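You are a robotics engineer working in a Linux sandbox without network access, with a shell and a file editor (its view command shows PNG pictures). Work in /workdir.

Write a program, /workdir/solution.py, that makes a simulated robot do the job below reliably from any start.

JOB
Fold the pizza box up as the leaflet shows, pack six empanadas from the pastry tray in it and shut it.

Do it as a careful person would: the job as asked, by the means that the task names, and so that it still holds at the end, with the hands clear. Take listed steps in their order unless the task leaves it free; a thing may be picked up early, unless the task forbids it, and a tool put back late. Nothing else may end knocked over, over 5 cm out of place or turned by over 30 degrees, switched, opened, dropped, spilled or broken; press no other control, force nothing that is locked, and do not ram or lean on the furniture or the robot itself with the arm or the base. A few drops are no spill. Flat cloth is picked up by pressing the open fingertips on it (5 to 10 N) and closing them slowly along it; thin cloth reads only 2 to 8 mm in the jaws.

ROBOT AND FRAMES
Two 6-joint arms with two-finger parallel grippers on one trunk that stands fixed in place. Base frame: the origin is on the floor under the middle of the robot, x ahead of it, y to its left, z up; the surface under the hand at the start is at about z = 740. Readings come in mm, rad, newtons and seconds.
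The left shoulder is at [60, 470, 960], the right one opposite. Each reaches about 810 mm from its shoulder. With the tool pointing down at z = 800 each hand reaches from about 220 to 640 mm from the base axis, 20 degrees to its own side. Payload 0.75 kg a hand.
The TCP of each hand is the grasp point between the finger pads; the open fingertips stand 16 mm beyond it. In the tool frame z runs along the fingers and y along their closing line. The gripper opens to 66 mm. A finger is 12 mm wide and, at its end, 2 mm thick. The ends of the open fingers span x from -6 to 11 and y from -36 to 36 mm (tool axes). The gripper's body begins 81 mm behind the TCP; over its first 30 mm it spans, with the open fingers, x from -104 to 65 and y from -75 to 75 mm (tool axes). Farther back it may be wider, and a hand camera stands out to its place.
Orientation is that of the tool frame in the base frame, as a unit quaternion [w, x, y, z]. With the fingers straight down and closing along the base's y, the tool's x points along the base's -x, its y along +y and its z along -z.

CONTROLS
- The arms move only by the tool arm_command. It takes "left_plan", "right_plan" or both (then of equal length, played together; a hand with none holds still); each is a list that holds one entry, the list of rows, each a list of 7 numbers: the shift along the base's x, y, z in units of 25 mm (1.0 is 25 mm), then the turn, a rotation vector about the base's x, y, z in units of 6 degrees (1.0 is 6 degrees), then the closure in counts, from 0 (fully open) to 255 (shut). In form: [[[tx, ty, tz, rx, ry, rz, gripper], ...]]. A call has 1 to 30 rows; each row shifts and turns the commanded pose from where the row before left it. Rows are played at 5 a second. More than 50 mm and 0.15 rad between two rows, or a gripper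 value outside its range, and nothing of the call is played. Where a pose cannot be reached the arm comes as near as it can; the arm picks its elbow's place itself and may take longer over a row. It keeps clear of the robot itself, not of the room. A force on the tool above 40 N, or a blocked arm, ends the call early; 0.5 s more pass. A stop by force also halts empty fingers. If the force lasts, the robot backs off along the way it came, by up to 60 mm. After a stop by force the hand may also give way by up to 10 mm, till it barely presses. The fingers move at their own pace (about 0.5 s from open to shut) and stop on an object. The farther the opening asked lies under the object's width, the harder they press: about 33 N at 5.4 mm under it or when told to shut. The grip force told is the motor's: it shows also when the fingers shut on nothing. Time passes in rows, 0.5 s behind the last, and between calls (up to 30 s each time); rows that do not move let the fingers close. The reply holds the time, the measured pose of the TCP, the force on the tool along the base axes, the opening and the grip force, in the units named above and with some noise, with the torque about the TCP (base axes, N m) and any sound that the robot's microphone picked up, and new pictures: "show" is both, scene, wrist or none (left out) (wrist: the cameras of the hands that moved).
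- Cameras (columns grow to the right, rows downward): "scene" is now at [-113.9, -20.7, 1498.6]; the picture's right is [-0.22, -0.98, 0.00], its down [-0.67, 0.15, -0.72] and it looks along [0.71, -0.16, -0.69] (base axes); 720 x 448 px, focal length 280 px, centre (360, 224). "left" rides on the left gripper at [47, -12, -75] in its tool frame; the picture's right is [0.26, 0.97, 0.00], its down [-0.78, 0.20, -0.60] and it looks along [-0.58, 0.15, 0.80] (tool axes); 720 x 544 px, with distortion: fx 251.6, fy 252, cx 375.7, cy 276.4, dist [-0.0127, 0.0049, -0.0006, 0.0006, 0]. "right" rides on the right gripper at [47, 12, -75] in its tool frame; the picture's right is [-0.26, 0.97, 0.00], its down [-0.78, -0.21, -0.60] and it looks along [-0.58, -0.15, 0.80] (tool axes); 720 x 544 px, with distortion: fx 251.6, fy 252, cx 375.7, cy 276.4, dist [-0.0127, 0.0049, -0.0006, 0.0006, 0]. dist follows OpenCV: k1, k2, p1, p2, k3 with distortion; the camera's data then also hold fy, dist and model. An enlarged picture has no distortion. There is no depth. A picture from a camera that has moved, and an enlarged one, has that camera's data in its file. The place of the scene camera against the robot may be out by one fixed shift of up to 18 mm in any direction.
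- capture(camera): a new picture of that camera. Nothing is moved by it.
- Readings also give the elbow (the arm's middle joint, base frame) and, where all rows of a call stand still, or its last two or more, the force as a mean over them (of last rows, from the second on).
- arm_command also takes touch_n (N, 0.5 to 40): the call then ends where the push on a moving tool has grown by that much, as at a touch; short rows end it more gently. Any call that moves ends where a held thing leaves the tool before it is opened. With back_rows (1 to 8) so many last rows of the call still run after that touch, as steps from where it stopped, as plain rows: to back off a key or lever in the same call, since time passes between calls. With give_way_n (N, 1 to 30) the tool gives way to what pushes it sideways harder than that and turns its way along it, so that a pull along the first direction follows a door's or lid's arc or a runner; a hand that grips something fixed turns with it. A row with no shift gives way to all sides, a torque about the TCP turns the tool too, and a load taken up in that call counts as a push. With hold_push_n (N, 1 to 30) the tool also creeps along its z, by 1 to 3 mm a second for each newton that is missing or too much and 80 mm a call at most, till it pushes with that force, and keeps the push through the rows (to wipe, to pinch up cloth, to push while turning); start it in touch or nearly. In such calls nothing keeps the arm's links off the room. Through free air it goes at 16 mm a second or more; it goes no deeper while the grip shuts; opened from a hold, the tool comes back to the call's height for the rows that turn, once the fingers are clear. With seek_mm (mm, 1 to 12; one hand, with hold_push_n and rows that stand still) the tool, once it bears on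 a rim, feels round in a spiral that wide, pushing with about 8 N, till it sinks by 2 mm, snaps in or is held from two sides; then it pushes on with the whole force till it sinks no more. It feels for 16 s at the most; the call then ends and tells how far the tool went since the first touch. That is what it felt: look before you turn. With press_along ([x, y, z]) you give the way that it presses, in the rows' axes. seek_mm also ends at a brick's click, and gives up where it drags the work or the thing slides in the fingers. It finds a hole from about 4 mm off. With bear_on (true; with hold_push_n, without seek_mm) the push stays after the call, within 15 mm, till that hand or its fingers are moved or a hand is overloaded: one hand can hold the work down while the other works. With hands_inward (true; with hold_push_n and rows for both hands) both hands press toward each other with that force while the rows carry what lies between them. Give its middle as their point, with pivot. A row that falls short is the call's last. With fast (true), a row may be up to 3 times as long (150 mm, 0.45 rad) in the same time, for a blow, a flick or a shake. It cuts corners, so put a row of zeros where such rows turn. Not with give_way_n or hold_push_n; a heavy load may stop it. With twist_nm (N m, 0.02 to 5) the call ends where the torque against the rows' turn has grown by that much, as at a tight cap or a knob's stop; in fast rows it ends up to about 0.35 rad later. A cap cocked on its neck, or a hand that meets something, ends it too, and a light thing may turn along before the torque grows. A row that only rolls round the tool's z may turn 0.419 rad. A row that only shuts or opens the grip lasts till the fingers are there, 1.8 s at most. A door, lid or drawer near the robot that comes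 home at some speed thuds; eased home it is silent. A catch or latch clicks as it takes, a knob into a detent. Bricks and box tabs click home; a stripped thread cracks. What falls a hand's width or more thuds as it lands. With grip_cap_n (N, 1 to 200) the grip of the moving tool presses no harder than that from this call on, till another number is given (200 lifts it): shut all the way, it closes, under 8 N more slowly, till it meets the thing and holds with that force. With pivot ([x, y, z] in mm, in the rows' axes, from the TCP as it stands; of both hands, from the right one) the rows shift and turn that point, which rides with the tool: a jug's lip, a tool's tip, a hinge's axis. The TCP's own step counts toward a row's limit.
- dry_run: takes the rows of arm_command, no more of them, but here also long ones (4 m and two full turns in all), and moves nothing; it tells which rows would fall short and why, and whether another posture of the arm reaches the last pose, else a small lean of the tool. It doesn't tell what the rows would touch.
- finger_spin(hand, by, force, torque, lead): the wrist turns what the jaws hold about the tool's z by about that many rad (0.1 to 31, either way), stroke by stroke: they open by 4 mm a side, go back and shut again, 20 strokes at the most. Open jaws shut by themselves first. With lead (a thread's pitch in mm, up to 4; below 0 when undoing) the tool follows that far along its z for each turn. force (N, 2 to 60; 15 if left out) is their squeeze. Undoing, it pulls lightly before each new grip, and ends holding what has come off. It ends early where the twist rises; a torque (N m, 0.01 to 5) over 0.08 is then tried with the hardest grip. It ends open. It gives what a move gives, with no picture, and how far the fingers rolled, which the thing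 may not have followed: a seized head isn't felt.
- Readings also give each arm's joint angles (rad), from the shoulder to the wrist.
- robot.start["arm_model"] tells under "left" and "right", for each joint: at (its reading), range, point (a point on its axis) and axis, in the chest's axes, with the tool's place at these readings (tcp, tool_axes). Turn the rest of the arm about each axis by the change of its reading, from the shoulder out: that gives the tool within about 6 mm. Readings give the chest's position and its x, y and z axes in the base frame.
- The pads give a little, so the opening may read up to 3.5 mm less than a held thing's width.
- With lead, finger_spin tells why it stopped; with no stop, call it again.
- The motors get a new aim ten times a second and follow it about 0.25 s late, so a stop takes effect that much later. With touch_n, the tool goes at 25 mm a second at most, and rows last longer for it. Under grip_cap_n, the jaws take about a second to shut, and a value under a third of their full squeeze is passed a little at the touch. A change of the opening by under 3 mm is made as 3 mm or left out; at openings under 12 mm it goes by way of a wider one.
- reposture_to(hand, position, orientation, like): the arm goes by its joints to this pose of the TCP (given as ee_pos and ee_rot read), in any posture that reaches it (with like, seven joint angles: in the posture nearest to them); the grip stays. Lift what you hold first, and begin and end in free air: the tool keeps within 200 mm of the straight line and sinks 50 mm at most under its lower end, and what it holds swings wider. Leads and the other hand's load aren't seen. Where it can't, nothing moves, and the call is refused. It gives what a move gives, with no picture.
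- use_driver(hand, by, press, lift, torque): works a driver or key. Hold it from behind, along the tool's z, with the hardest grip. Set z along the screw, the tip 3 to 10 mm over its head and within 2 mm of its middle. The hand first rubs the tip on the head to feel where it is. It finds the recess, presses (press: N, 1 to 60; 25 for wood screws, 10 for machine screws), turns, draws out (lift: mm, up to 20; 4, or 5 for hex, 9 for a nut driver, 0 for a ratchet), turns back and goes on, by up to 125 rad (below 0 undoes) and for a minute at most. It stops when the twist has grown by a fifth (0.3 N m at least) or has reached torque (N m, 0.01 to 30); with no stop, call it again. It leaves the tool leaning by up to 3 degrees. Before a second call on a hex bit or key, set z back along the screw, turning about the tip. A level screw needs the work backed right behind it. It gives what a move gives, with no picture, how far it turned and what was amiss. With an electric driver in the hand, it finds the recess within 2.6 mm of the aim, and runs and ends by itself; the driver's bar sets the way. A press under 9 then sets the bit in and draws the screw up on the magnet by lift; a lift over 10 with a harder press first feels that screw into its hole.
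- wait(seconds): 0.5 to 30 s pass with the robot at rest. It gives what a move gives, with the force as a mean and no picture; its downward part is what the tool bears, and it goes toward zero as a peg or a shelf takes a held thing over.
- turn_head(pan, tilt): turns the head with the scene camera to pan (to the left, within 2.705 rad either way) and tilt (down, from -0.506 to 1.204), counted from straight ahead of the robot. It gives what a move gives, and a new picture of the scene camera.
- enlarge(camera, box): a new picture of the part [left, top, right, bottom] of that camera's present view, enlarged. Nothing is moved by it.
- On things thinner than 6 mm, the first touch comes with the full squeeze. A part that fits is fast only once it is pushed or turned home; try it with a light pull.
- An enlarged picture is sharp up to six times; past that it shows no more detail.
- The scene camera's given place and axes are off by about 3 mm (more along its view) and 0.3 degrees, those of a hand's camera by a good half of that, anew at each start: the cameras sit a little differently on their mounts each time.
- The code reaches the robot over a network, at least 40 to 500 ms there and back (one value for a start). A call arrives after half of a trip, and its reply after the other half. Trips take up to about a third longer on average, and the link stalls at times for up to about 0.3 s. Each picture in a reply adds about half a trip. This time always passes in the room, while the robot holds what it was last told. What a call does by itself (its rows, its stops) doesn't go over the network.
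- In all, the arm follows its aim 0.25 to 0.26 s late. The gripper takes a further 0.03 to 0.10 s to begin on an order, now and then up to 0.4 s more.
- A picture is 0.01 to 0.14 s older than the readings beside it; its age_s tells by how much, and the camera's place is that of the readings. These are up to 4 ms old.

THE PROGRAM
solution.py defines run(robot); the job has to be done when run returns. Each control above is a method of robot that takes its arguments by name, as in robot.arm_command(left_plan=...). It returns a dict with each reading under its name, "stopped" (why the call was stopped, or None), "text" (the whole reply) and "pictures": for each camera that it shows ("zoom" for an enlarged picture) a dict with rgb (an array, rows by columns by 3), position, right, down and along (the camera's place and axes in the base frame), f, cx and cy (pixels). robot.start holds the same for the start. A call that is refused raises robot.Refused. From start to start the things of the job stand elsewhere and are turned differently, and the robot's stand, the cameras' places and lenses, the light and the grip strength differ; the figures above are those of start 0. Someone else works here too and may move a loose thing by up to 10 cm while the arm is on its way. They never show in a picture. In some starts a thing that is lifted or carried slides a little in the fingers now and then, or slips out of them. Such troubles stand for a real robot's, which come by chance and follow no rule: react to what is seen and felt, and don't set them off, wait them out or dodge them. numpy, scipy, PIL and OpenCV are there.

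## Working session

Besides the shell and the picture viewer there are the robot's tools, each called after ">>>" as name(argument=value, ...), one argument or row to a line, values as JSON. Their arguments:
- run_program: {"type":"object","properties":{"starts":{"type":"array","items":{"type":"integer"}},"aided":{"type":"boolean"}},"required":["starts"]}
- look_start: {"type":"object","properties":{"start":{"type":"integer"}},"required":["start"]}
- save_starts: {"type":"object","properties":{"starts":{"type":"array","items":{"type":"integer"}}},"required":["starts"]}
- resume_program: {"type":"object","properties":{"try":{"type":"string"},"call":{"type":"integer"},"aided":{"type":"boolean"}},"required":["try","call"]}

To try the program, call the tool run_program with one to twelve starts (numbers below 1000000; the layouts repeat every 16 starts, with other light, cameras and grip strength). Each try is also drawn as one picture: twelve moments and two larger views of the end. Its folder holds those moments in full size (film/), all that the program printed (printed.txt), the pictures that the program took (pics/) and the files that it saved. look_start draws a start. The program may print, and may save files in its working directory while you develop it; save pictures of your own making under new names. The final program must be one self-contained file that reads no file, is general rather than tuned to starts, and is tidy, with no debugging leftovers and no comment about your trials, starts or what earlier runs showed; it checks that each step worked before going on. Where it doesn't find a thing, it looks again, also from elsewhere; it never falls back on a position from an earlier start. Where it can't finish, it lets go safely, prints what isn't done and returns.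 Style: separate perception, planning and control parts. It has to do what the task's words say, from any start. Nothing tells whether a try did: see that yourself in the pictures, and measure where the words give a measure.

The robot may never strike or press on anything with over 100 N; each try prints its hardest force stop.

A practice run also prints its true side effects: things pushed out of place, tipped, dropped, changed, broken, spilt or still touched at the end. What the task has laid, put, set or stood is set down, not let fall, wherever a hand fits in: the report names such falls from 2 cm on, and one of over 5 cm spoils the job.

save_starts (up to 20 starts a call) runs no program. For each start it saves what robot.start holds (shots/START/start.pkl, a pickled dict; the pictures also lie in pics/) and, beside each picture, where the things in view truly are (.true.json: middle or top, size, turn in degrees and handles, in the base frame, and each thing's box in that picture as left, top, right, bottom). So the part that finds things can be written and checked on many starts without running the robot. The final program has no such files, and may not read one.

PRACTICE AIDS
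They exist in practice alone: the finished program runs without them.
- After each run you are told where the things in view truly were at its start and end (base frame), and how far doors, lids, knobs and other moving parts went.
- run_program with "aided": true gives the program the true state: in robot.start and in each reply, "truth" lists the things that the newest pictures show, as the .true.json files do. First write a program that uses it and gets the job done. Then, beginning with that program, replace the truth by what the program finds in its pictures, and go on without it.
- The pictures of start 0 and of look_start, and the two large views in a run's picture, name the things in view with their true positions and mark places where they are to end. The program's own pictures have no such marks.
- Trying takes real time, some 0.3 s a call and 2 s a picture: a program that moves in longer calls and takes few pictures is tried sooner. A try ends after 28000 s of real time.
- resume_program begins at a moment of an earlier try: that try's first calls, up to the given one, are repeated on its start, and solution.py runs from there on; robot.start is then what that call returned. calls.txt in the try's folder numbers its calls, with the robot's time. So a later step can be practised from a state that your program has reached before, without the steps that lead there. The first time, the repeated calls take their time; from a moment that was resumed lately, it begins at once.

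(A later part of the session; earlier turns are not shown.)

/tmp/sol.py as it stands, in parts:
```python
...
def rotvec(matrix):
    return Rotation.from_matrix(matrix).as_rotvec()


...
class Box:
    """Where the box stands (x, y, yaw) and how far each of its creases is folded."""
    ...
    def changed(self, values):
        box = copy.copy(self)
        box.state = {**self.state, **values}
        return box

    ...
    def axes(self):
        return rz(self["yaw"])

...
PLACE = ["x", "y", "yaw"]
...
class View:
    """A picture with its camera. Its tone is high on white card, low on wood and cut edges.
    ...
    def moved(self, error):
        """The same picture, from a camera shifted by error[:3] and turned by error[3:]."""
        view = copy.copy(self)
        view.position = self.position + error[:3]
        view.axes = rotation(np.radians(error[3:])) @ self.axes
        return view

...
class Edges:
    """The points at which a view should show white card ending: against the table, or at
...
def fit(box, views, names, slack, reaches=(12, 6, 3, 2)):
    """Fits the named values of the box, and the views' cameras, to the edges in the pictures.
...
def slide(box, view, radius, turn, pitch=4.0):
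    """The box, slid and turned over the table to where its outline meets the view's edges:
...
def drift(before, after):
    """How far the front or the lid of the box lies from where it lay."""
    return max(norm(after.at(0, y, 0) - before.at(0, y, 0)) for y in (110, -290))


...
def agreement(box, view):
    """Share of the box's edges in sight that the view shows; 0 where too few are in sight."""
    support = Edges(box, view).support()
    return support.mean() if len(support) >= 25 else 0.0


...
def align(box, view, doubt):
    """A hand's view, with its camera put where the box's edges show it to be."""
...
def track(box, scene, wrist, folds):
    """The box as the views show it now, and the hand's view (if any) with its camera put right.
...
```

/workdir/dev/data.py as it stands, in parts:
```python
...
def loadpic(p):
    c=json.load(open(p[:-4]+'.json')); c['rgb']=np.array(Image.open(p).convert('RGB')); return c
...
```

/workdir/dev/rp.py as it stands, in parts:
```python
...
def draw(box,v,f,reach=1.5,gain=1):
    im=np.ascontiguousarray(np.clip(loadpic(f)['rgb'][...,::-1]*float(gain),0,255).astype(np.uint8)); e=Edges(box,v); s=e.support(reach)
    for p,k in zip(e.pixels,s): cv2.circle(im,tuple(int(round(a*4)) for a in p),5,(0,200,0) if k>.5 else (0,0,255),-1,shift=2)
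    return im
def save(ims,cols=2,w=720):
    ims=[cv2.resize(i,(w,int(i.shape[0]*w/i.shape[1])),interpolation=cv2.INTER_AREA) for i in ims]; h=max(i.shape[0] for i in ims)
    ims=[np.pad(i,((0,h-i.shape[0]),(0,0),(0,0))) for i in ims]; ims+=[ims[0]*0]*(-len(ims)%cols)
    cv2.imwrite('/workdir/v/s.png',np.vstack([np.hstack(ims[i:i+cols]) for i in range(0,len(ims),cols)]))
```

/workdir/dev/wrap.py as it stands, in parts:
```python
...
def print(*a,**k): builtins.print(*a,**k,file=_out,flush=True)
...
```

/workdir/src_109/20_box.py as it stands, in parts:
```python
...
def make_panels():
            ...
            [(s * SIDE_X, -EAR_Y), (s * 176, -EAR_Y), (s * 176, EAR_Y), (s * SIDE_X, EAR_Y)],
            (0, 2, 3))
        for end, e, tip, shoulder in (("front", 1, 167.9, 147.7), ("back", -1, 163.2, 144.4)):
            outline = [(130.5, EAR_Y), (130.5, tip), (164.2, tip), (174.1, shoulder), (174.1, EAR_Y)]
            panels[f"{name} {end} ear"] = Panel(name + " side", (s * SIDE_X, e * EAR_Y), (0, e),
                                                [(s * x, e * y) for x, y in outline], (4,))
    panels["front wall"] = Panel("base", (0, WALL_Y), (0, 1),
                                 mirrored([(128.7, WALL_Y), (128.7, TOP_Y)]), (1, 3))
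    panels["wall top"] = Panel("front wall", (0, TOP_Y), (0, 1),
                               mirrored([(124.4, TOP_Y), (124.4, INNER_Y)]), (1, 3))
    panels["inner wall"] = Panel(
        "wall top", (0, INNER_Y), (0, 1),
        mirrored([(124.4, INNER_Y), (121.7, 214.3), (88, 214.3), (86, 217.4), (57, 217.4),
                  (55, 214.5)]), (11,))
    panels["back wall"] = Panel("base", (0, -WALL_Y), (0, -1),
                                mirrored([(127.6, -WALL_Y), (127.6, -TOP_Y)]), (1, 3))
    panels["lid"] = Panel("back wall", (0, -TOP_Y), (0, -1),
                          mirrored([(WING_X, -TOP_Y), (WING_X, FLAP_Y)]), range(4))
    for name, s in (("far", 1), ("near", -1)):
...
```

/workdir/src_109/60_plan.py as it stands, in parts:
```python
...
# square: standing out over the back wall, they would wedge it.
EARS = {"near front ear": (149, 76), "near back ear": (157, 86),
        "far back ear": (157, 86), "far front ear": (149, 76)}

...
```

```bash
cd /workdir && tail -90 runs/110_start95/calls.txt | cut -c1-200; ls runs/110_start95/pics | grep png | tail -40 | tr '\n' ' '; cat dev/rp.py; cat dev/wrap.py
```

```text
364 905.2 s arm_command
365 906.9 s arm_command
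366 911.3 s arm_command
367 911.6 s enlarge
368 914.1 s arm_command
369 915.4 s arm_command
370 922.3 s arm_command
371 923.4 s arm_command
372 930.2 s arm_command
373 937.1 s arm_command
374 938.8 s arm_command
375 939.1 s capture
376 939.6 s enlarge
377 942.5 s arm_command
378 942.9 s capture
379 943.4 s enlarge
380 950.5 s arm_command
381 952.0 s arm_command
382 952.4 s capture
383 952.9 s enlarge
384 960.0 s arm_command
385 960.4 s capture
386 961.0 s enlarge
387 965.1 s arm_command
388 965.5 s capture
389 966.0 s enlarge
390 970.7 s arm_command
391 971.1 s capture
392 971.6 s enlarge
393 975.0 s arm_command
394 975.4 s capture
395 976.0 s enlarge
396 986.5 s arm_command
397 992.4 s arm_command
398 992.8 s enlarge
399 993.3 s capture
400 996.2 s arm_command
401 998.3 s arm_command
402 1000.6 s arm_command
403 1002.8 s arm_command
404 1009.2 s arm_command
405 1011.5 s wait
406 1014.7 s arm_command
407 1016.9 s arm_command
408 1018.4 s arm_command
409 1018.8 s enlarge
410 1019.3 s capture
411 1022.5 s arm_command
412 1024.7 s arm_command
413 1027.0 s arm_command
414 1029.5 s arm_command
415 1035.4 s arm_command
416 1037.7 s wait
417 1041.2 s arm_command
418 1043.3 s arm_command
419 1044.9 s arm_command
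420 1045.3 s enlarge
421 1045.9 s capture
422 1049.0 s arm_command
423 1051.0 s arm_command
424 1053.3 s arm_command
425 1055.6 s arm_command
426 1061.4 s arm_command
427 1063.8 s wait
428 1067.0 s arm_command
429 1069.0 s arm_command
430 1070.5 s arm_command
431 1070.9 s enlarge
432 1071.5 s capture
433 1074.8 s arm_command
434 1076.8 s arm_command
435 1079.1 s arm_command
436 1081.3 s arm_command
437 1084.8 s arm_command
438 1093.7 s wait
439 1096.7 s arm_command
440 1098.7 s arm_command
441 1100.2 s arm_command
442 1100.5 s enlarge
443 1101.1 s capture
444 1104.2 s arm_command
445 1105.6 s arm_command
446 1112.5 s arm_command
447 1117.2 s arm_command
448 1118.5 s arm_command
449 1125.4 s arm_command
450 1132.2 s arm_command
451 1133.7 s arm_command
452 1134.0 s enlarge
453 1135.7 s enlarge
350_zoom.png 351_right.png 362_zoom.png 363_right.png 374_zoom.png 375_right.png 385_zoom.png 386_right.png 397_zoom.png 398_right.png 408_zoom.png 409_right.png 412_zoom.png 416_zoom.png 424_left.png 425_zoom.png 427_left.png 428_zoom.png 432_left.png 433_zoom.png 435_left.png 436_zoom.png 438_left.png 439_zoom.png 441_left.png 442_zoom.png 444_left.png 445_zoom.png 448_zoom.png 449_right.png 460_zoom.png 461_right.png 471_zoom.png 472_right.png 483_zoom.png 484_right.png 494_zoom.png 495_right.png 505_zoom.png 506_zoom.png # offline replay of looks
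from data import *
import types, time
G=src(); globals().update({k:v for k,v in G.items() if not k.startswith('__')})
_m=types.ModuleType('sol'); _m.__dict__.update(G); sys.modules['sol']=_m
np.set_printoptions(precision=1,suppress=True,linewidth=200)
class Look: pass
def runpath(r): return r if r.startswith('/') else '/workdir/runs/'+r
def files(run):
    """call number -> picture file"""
    log=pickle.load(open(run+'/log.pkl','rb')); F={}
    for f in sorted(glob.glob(run+'/pics/*.json'),key=lambda f:int(f.split('/')[-1].split('_')[0])):
        if 'true' in f or f.split('/')[-1].startswith('000_'): continue
        F.setdefault(f.split('_')[-1][:-5],[]).append(f[:-5]+'.png')
    want={}
    for j,(n,k,r,P) in enumerate(log):
        for cam in P: want.setdefault(cam,[]).append(j+1)
    out={}
    for cam,js in want.items():
        fs=F.get(cam,[]); fs=fs[len(fs)-len(js):] if len(fs)>len(js) else fs
        out.update(zip(js,fs))
    return log,out
def looks(run):
    run=runpath(run); log,F=files(run); L={}
    for n,b0,b1,err,w,T,*rest in pickle.load(open(run+'/looks.pkl','rb')):
        l=Look(); l.n=n; l.run=run; l.before=Box(0,0,0).changed(b0); l.after=Box(0,0,0).changed(b1); l.T=T; l.err=err; l.w=w; l.rest=rest
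        l.sf=F.get(n-1 if w else n); l.wf=F.get(n) if w else None; l.log=log
        if 'pose' in T: l.true=Box(*T['pose']).changed({k:v for k,v in T.items() if k!='pose'})
        L[n]=l
    return L
def views(l):
    s=View(loadpic(l.sf),True).moved(l.err); w=None
    if l.w: w=View(loadpic(l.wf)); w.position,w.axes=l.w
    return s,w
def draw(box,v,f,reach=1.5,gain=1):
    im=np.ascontiguousarray(np.clip(loadpic(f)['rgb'][...,::-1]*float(gain),0,255).astype(np.uint8)); e=Edges(box,v); s=e.support(reach)
    for p,k in zip(e.pixels,s): cv2.circle(im,tuple(int(round(a*4)) for a in p),5,(0,200,0) if k>.5 else (0,0,255),-1,shift=2)
    return im
def save(ims,cols=2,w=720):
    ims=[cv2.resize(i,(w,int(i.shape[0]*w/i.shape[1])),interpolation=cv2.INTER_AREA) for i in ims]; h=max(i.shape[0] for i in ims)
    ims=[np.pad(i,((0,h-i.shape[0]),(0,0),(0,0))) for i in ims]; ims+=[ims[0]*0]*(-len(ims)%cols)
    cv2.imwrite('/workdir/v/s.png',np.vstack([np.hstack(ims[i:i+cols]) for i in range(0,len(ims),cols)]))


# ---------------- dev wrapper ----------------
import pickle, sys, types, builtins, traceback, time as _time, os
_m=types.ModuleType('sol'); _m.__dict__.update(globals()); sys.modules['sol']=_m
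for _c in list(globals().values()):
    if isinstance(_c,type) and _c.__module__==Job.__module__ and _c is not Job: _c.__module__='sol'
_out=open('out.txt','w')
def print(*a,**k): builtins.print(*a,**k,file=_out,flush=True)
np.set_printoptions(precision=1,suppress=True,linewidth=200)
_NAME={'left':'far','right':'near'}
def _name(n):
    n=n.replace('pizza box ','').replace('lid wing','wing').replace('lid flap','flap')
    return ' '.join(_NAME.get(w,w) for w in n.split())
_PIV={'pizza box':(0,0),'back wall':(0,-111.6),'front wall':(0,111.6),'far side':(126.5,0),'near side':(-126.5,0)}
def _truepose(T):
    a=[];b=[]
    for t in T:
        n=_name(t['name'])
        if n in _PIV: a.append(_PIV[n]); b.append(t.get('pivot',t['centre'])[:2])
    if len(a)<3: return None
    a=np.array(a,float);b=np.array(b,float);a0,b0=a.mean(0),b.mean(0);H=(a-a0).T@(b-b0); y=np.degrees(np.arctan2(H[0,1]-H[1,0],H[0,0]+H[1,1]))
    return np.r_[b0-rz(y)[:2,:2]@a0,y]
_ab=lambda n:''.join(w[0] for w in n.split())
class D: T={}; log=[]; n=0; job=None; pics=[]; E=[]; last=[]
_call=Link.call
def call(self,name,**k):
    r=_call(self,name,**k); D.n+=1
    T=r.get('truth',[]); D.T.update({_name(t['name']):t['now'] for t in T if 'now' in t}); p=_truepose(T)
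    if p is not None: D.T['pose']=p
    if name=='enlarge' or r['pictures']: D.last=T
    D.log.append((name,k,{a:b for a,b in r.items() if a!='pictures'},{a:{x:y for x,y in b.items() if x!='rgb'} for a,b in r['pictures'].items()}))
    if r.get('stopped'):
        s=r['stopped']; f=sys._getframe(); st=[]
        while f: st.append(f); f=f.f_back
        where=[f"{f.f_code.co_name}:{f.f_lineno}" for f in st if 'Job' in f.f_code.co_qualname][:1]
        print(f'   stop#{D.n}','held' if 'held thing' in s else s.split('(')[1][:62],*where)
    for l in r['text'].split('\n'):
        if 'out of reach' in l or 'heard' in l: print(f'   !!#{D.n}',l.replace('out of reach, approached as far as the arm can','OOR')[:130])
    return r
Link.call=call
_track=track; CHEAT=False
def track(box,scene,wrist,folds):
    b,seen=_track(box,scene,wrist,folds); names=list({n:0 for a in folds for n in a})
    e=(np.array([b[k] for k in PLACE])-D.T['pose']) if 'pose' in D.T else ''
    s=' '.join(f"{_ab(n)}={b[n]:.0f}/{D.T.get(n,np.nan):.0f}" for n in names)
    w=f"w{agreement(b,seen):.2f} {seen.position-wrist.position}" if wrist else ''
    D.pics.append((D.n,dict(box.state),dict(b.state),D.job.camera.error.copy(),wrist and (wrist.position,wrist.axes),dict(D.T),folds,bool(wrist)))
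    bad={n:D.T[n] for n in names if n in D.T and abs(b[n]-D.T[n])>7}
    print(f"  look#{D.n} {b['x']:.0f},{b['y']:.0f},{b['yaw']:.0f} e{e} s{agreement(b,scene):.2f}",w,s,'WRONG' if bad else '')
    return (b.changed(bad) if CHEAT else b),seen
_learn=Calibration.learn
def learn(self,S):
    _learn(self,S)
    if len(S)!=1: print('  learn',len(S),[round(float(norm(self.camera(a).position-b.position)),1) for a,b in S])
Calibration.learn=learn
def _wrapm(name,after=None):
    f=getattr(Job,name)
    def g(self,*a,**k):
        r=f(self,*a,**k); after(self,a,r); return r
    setattr(Job,name,g)
def _all(job):
    if 'truth' not in job.link.robot.start: return ''
    r=job.link.call('capture',camera='scene'); return ' '.join(f"{_ab(n)}={v:.0f}" for n,v in sorted(D.T.items()) if n!='pose' and abs(v)>.9)+f" {D.T.get('pose')}"
_insist=Job.insist
def insist(self,attempt,tries,trouble):
    def a(c):
        try: return attempt(c)
        except Blocked as e: print('  BLOCKED',e,[f'{f.name}:{f.lineno}' for f in traceback.extract_tb(e.__traceback__)][1:4]); raise
    return _insist(self,a,tries,trouble)
Job.insist=insist
_wrapm('stroke',lambda s,a,r:print(f'  stroke {a[0].panel} aim {a[1]} sq {a[2]} full {r}'))
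_place=Job.place
def place(self,*a):
    n=D.n; _place(self,*a)
    if D.n>n: print(f'  placed {a[0]} in {D.n-n}')
Job.place=place
_wrapm('look_at_tray',lambda s,a,r:print('  tray',s.tray.mean(0),s.tray[:,1].min().round(),'room',s.room))
_wrapm('calibrate',lambda s,a,r:print('  cal',a[0].hand,len(a[0].model.samples),np.degrees(a[0].model.values[:12]),a[0].model.values[12:]))
_wrapm('raise_front',lambda s,a,r:print('  raised',_all(s)))
_wrapm('push_inner_wall',lambda s,a,r:print('  pushed',_all(s)))
_wrapm('bring_lid_over',lambda s,a,r:print('  over',_all(s)))
_wrapm('tuck_and_press',lambda s,a,r:print('  tucked',_all(s)))
_wrapm('grip',lambda s,a,r:print('  grip',a[0].hand,a[0].gap,r,'lean',np.degrees(np.arcsin(a[0].goal.axes[:2,2]))))
_wrapm('look_for_empanadas',lambda s,a,r:print('  packed',len(s.packed),'strays',len(r[0]),'loose',len(r[1]),'tray',s.tray.mean(0)))
_lower=Arm.lower
def lower(self,p,a,b):
    h=_lower(self,p,a,b); print(f'  lower {h:.1f}/{self.goal.point[2]-p.point[2]:.0f} xy{self.pose.point[:2]-p.point[:2]}'); return h
Arm.lower=lower
def _emps(job):
    if 'truth' not in job.link.robot.start: return ''
    T=job.link.call('capture',camera='scene')['truth']; p=D.T['pose']; b=Box(*p)
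    return [(*b.local(np.array(t['centre'])).round().astype(int).tolist(),int(wrap(t['yaw']-p[2],180)),t['tilt']) for t in T if t['name']=='empanada' and b.local(np.array(t['centre']))[1]<125],[t['centre'][:2] for t in T if 'tray' in t['name']]
_wrapm('carry',lambda s,a,r:print('  carry',a[0].hand,a[1].centre,r,_emps(s)))
_find=find_empanadas
def find_empanadas(view,centre,half):
    E=_find(view,centre,half); T=[t for t in D.last if t['name']=='empanada']
    if half==120:
        e=[e for e in E if norm(e.centre-centre)<35]
        if e and T: t=min(T,key=lambda t:norm(t['centre'][:2]-e[0].centre)); print('  hover err',e[0].centre-t['centre'][:2],round(wrap(e[0].yaw-t['yaw'],180)),'scene err',centre-t['centre'][:2])
        else: print('  hover',len(e))
    return E
def _save(job,i):
    rob=job.link.robot; rd=job.link.readings; job.link.robot=job.link.readings=None
    pickle.dump((job.__dict__,D.T),open(f'ck{i}.pkl','wb')); job.link.robot=rob; job.link.readings=rd
def run(robot):
    job=Job(robot); first=0; D.job=job
    if RESUME:
        job.__dict__,D.T=pickle.load(open(RESUME,'rb')); job.link.robot=robot; job.link.readings=robot.start; first=int(RESUME[-5])+1; job.link.arms=[job.left,job.right]; job.__dict__.setdefault('packed',[]); job.__dict__.setdefault('blocked',False); [o.__dict__.setdefault('cast',0.) for o in (job.left,job.right,job.camera)]
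    steps=job.steps(); t0=_time.time()
    try:
        for i,(name,step) in list(enumerate(steps))[first:LAST+1]:
            print('==',name); step(); job.link.wait(.5); _save(job,i); n=D.n
            print(f'CK{i} call {n} t {job.link.readings["time_s"]:.0f} real {_time.time()-t0:.0f}',_all(job))
        print('DONE',_emps(job))
    except (Failure,robot.Refused) as e:
        print('FAILED',repr(e),[f'{f.name}:{f.lineno}' for f in traceback.extract_tb(e.__traceback__)][1:],_all(job)); job.let_go()
    except Exception: print(traceback.format_exc())
    print('END real',round(_time.time()-t0),'cpu',round(_time.process_time()))
    pickle.dump(D.log,open('log.pkl','wb')); pickle.dump(D.pics,open('looks.pkl','wb'))
_wrapm('lift_lid',lambda s,a,r:print('  lifted',a,_all(s)))
_wrapm('fork_wing',lambda s,a,r:print('  forked',a,_all(s)))
_wait=Link.wait
def wait(self,seconds):
    _wait(self,seconds)
    if seconds==8 and sys._getframe(1).f_code.co_name!='stroke': print('  holding',_all(D.job))
Link.wait=wait
```

```bash
cd /workdir/dev && cat data.py | head -40; python3 - <<'E'
from rp import *
R='/workdir/runs/110_start100/pics/'
save([cv2.imread(R+f) for f in '372_left.png 375_left.png 380_left.png 383_left.png 386_left.png 389_left.png 392_left.png 376_zoom.png 381_zoom.png'.split()],3,560)
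E
```

```text
import sys,glob,json,pickle,re; sys.path.insert(0,'/workdir/dev')
import numpy as np
from PIL import Image
def src(*pats):
    g={}
    for f in sorted(glob.glob('/workdir/src/[0-9]*.py')): exec(compile(open(f).read(),f,'exec'),g)
    return g
def loadpic(p):
    c=json.load(open(p[:-4]+'.json')); c['rgb']=np.array(Image.open(p).convert('RGB')); return c
NAME={'left':'far','right':'near'}
def myname(n):
    n=n.replace('pizza box ','').replace('lid wing','wing').replace('lid flap','flap')
    return ' '.join(NAME.get(w,w) for w in n.split())
PIV={'pizza box':(0,0),'back wall':(0,-111.6),'front wall':(0,111.6),'far side':(126.5,0),'near side':(-126.5,0)}
def truepose(T):
    a=[];b=[];y0=None
    for t in T:
        n=myname(t['name'])
        if n in PIV: a.append(PIV[n]); b.append(t.get('pivot',t['centre'])[:2])
        if n=='pizza box': y0=t['yaw']+180
    if len(a)<3: return None
    a=np.array(a,float);b=np.array(b,float);a0,b0=a.mean(0),b.mean(0);H=(a-a0).T@(b-b0); y=np.arctan2(H[0,1]-H[1,0],H[0,0]+H[1,1])
    c,s=np.cos(y),np.sin(y); o=b0-np.array([[c,-s],[s,c]])@a0
    return o[0],o[1],np.degrees(y)
def items(run):
    log=pickle.load(open(run+'/log.pkl','rb')); files={}
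    for f in sorted(glob.glob(run+'/pics/*.json')):
        if 'true' in f: continue
        c=json.load(open(f)); files.setdefault(f.split('_')[-1][:-5],[]).append((f[:-5]+'.png',np.array(c['position'])))
    st={}; last=None; out=[]
    for j,(n,k,r,P) in enumerate(log):
        if 'right_ee_pos' in r: last=r
        T=r.get('truth',[]); st.update({myname(t['name']):t['now'] for t in T if 'now' in t}); p=truepose(T)
        if p: st.update(zip(('x','y','yaw'),p))
        for cam,c in P.items():
            L=files.get(cam,[])
            while L:
                f,pos=L.pop(0)
                if np.abs(pos-np.array(c['position'])).max()<.06: out.append([f,cam,last,dict(st),j]); break
    return out
```

View /workdir/v/s.png

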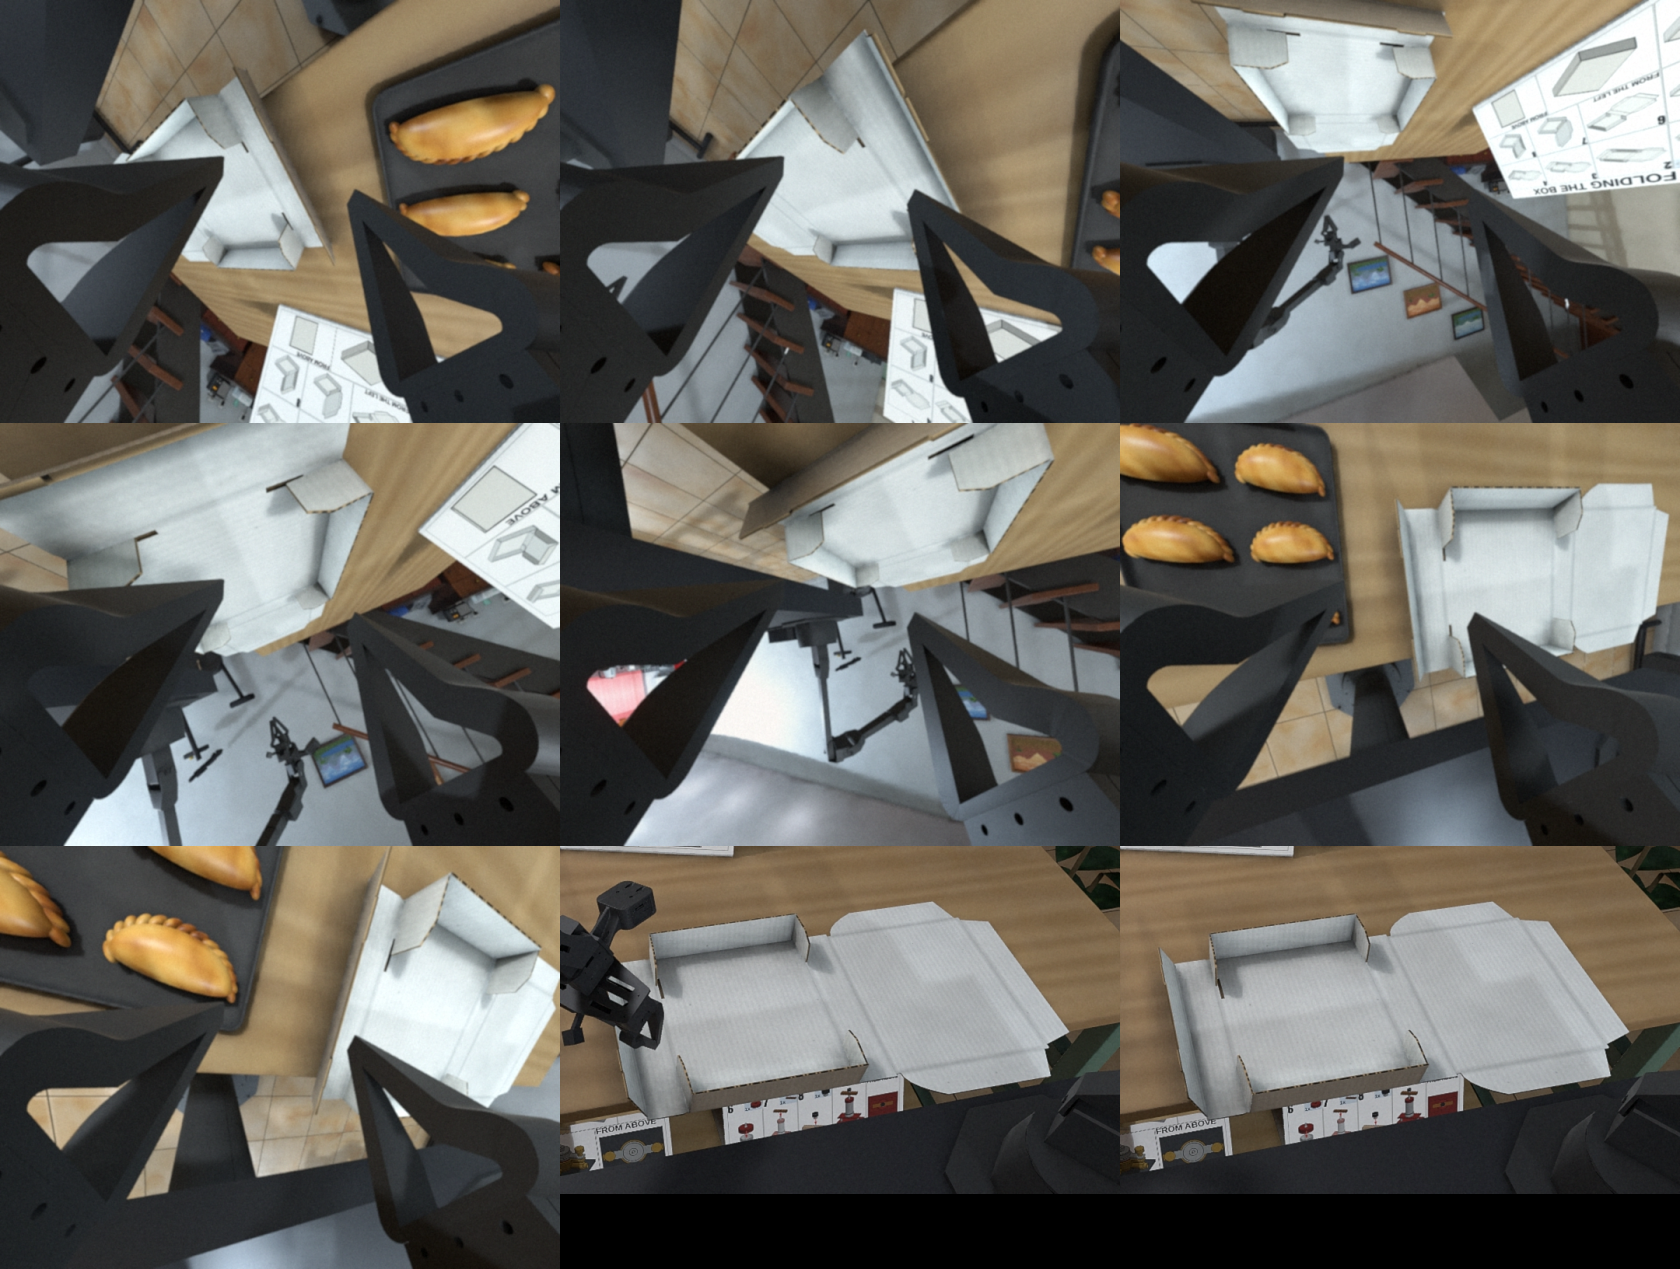

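```bash
cd /workdir/dev && cat > t110.py <<'E'
from rp import *
R='/workdir/runs/110_start100/pics/'
box=Box(396,-264,-1).changed({'far side':82.4,'near side':85.8,'far front ear':86.9,'near front ear':86.6,'wall top':64,'inner wall':1.3,'far back ear':89,'near back ear':89})
s=View(loadpic(R+'381_zoom.png'),True)
b2,_=track(box,s,None,[]); print([round(b2[k],1) for k in PLACE],agreement(b2,s))
ims=[]
for n in '372 375 380 383 386 389 392'.split():
    f=R+n+'_left.png'; v=View(loadpic(f))
    a=align(box,v,6); out=[]
    for d in (6,3,1.5,1):
        a=align(box,v if d==6 else a,d); out.append((round(agreement(box,a),2),(a.position-v.position).round(),np.degrees(rotvec(a.axes@v.axes.T)).round(1)))
    print(n,*out[0],'|',*out[-1],len(Edges(box,a).pixels))
    ims.append(draw(box,a,f))
save(ims,3,640)
E
python3 t110.py
```

```text
[np.float64(401.6), np.float64(-262.9), np.float64(-0.7)] 0.6391418
372 0.54 [ 1.  1. -3.] [-3.2 -1.3 -1.8] | 0.56 [ 1.  1. -3.] [-3.2 -1.3 -1.8] 295
375 0.21 [-5. -4. -4.] [-2.2 -0.5  4.8] | 0.72 [ 2.  1. -1.] [-2.5 -1.  -2. ] 150
380 0.28 [25. 33. -3.] [-0.4  1.4  2.2] | 0.34 [21. 39. -6.] [-0.8 -1.6  0.6] 476
383 0.23 [ 25. -23. -13.] [-2.3  0.6  0.6] | 0.39 [ 32. -24. -19.] [-2.9 -0.4 -1.6] 218
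386 0.32 [11. 34. -2.] [-3.9 -2.9  0.2] | 0.34 [ 8. 34. -2.] [-3.8 -3.2  0.4] 375
389 0.63 [-2. -6. -2.] [-1.4 -0.1 -3.6] | 0.63 [-2. -7. -2.] [-1.4 -0.1 -3.6] 352
392 0.51 [ 1. -5. -0.] [-1.7 -0.3 -2.9] | 0.51 [ 1. -6. -0.] [-1.7 -0.3 -2.9] 327
```

View /workdir/v/s.png

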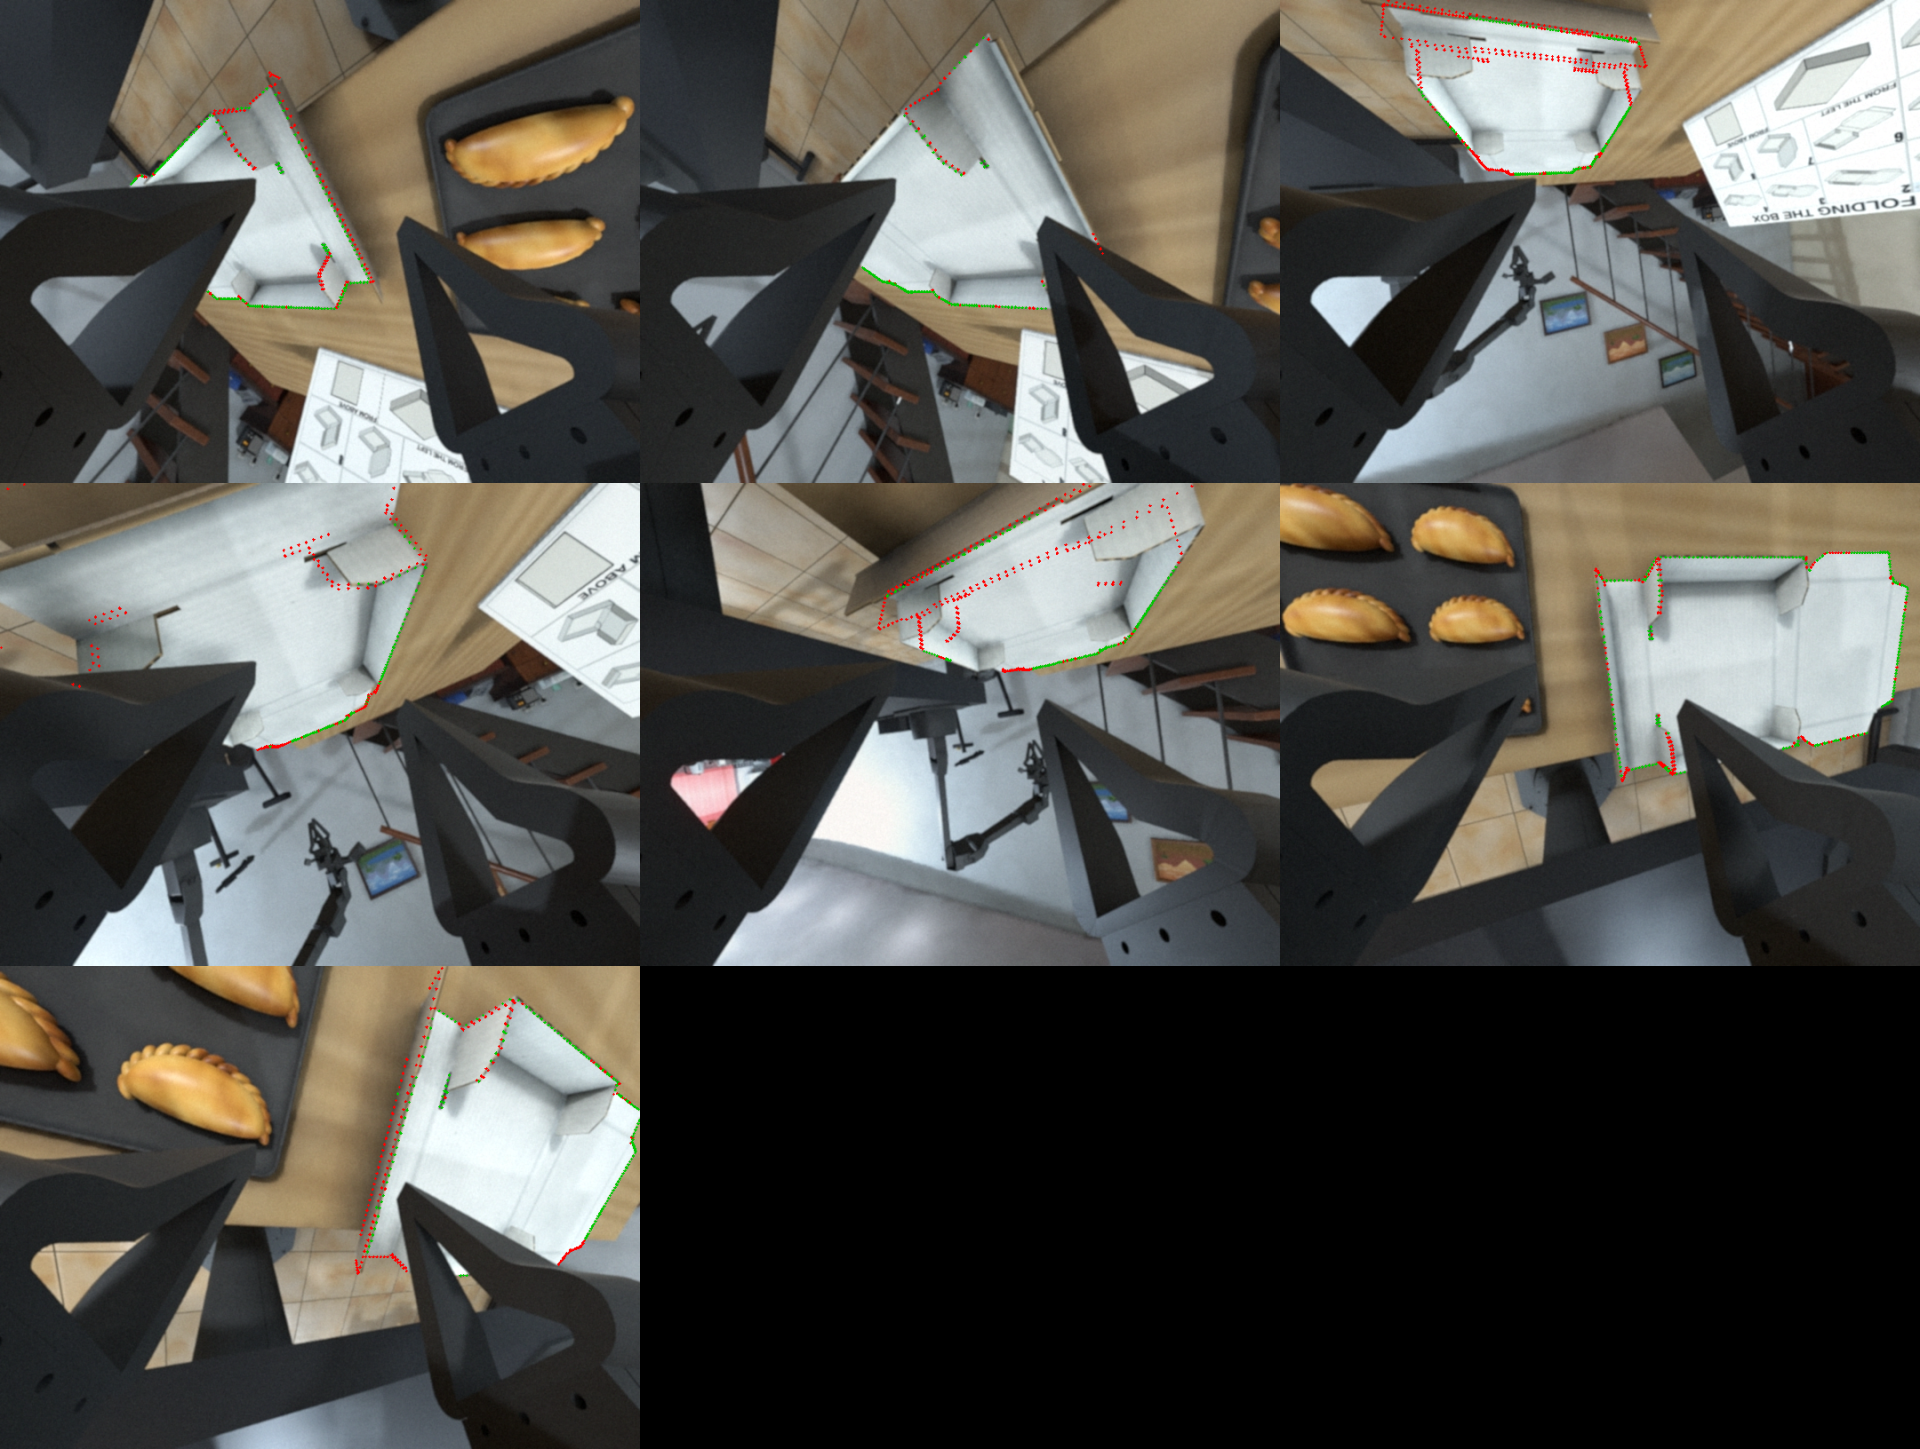

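```bash
cd /workdir/dev && cat > t110b.py <<'E'
from rp import *
R='/workdir/runs/110_start95/pics/'
box=Box(391,-277,1).changed({'far side':83.3,'near side':84.4,'far front ear':87.5,'near front ear':87.3,'front wall':52.1,'wall top':56.4,'inner wall':14.8,'far back ear':90,'near back ear':90})
ims=[]
for n in '448 460 471 483 494 505 506'.split():
    f=R+n+'_zoom.png'; s=View(loadpic(f),True)
    b2,_=track(box,s,None,[{'front wall':np.arange(-3,126,3.)}]); print(n,[round(b2[k],1) for k in PLACE+['front wall']],agreement(b2,s))
    if n in '448 483 494 505': ims.append(draw(b2,s,f))
ims+=[cv2.imread(R+'484_right.png'),cv2.imread(R+'495_right.png')]
save(ims,3,640)
E
python3 t110b.py
```

```text
448 [np.float64(395.7), np.float64(-252.3), np.float64(0.4), np.float64(4.8)] 0.5646491
460 [np.float64(396.7), np.float64(-257.7), np.float64(-0.2), np.float64(1.7)] 0.59608656
471 [np.float64(395.2), np.float64(-260.4), np.float64(0.1), np.float64(12.7)] 0.5911912
483 [np.float64(394.4), np.float64(-266.6), np.float64(0.5), np.float64(33.0)] 0.45780686
494 [np.float64(392.4), np.float64(-269.8), np.float64(0.8), np.float64(51.8)] 0.44351277
505 [np.float64(392.3), np.float64(-269.8), np.float64(0.6), np.float64(51.6)] 0.47232816
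506 [np.float64(392.5), np.float64(-271.4), np.float64(1.2), np.float64(46.5)] 0.52892697
```

View /workdir/v/s.png

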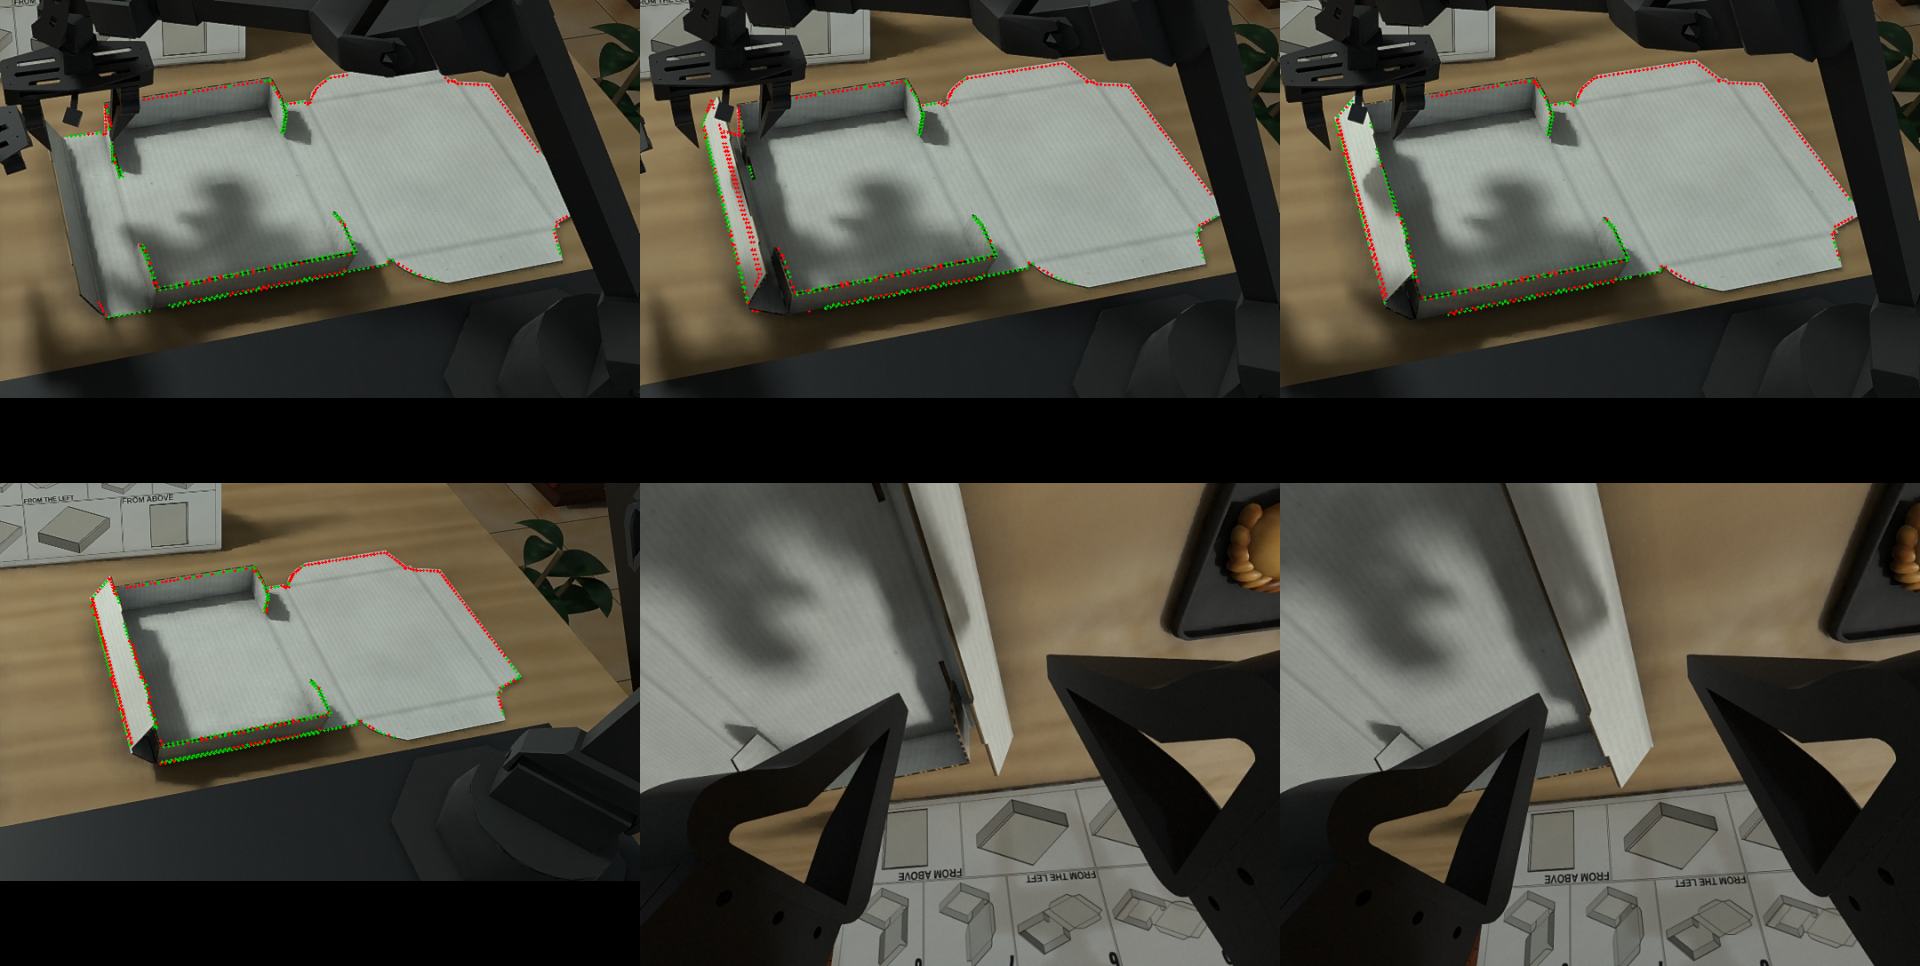

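```bash
cd /workdir/dev && ls ../runs/110_start95/pics | grep png | head -12 | tr '\n' ' '; cat > t110b.py <<'E'
from rp import *
R='/workdir/runs/110_start95/pics/'
fs=sorted(glob.glob(R+'*_scene.png')); zs=sorted(glob.glob(R+'*_zoom.png'))
v=View(loadpic(fs[1]),True); b=slide(Box(420.,-300.,0.),v,300,180)[0]
z=View(loadpic(zs[0]),True); b,(seen,)=fit(b,[z],PLACE,[(10,.3)],(10,5,3,2,2))
err=np.r_[seen.position-z.position,np.degrees(rotvec(seen.axes@z.axes.T))]; print(err,agreement(b,seen))
ims=[draw(b,seen,zs[0])]
for tag,st in (('true',{'wall top':56.4,'inner wall':14.8}),('model',{'wall top':68,'inner wall':0})):
  box=Box(391,-277,1).changed({'far side':83.3,'near side':84.4,'far front ear':87.5,'near front ear':87.3,'front wall':52.1,'far back ear':90,'near back ear':90,**st})
  for n in '448 460 471 483 494 505 506'.split():
    f=R+n+'_zoom.png'; s=View(loadpic(f),True).moved(err)
    b2,_=track(box,s,None,[{'front wall':np.arange(-3,126,3.)}]); print(tag,n,np.array([b2[k] for k in PLACE+['front wall']]),round(agreement(b2,s),2), round(drift(box,b2),1)); box=b2
    if n in '448 483 494 505 506' and tag=='model': ims.append(draw(b2,s,f))
save(ims,2,900)
E
python3 t110b.py
```

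```text
000_left.png 000_right.png 000_scene.png 011_scene.png 012_zoom.png 013_zoom.png 016_right.png 017_zoom.png 020_right.png 021_zoom.png 024_right.png 025_zoom.png [ 1.  -0.4 -2.8  0.1  0.2  0. ] 0.8675461
true 448 [ 392.4 -249.3    0.4    2.9] 0.68 27.8
true 460 [ 393.2 -254.7   -0.1    2.6] 0.75 5.6
true 471 [ 391.8 -257.2    0.1   23.3] 0.76 3.1
true 483 [ 391.  -262.7    0.6   39.1] 0.64 5.7
true 494 [ 389.1 -272.3    0.6   41.5] 0.41 9.8
true 505 [ 389.  -266.4    0.5   48.8] 0.62 6.0
true 506 [ 389.2 -266.     0.8   52.7] 0.64 1.2
model 448 [ 392.5 -249.3    0.3   -4.3] 0.72 27.8
model 460 [ 393.2 -254.7   -0.1    3.9] 0.72 5.5
model 471 [ 391.9 -257.4    0.    14.8] 0.73 3.0
model 483 [ 391.1 -263.     0.4   33.7] 0.59 5.9
model 494 [ 389.1 -276.7    0.7   34.3] 0.39 13.8
model 505 [ 389.1 -276.3    0.7   34.7] 0.44 0.3
model 506 [ 389.1 -276.4    0.7   34.3] 0.45 0.3
```

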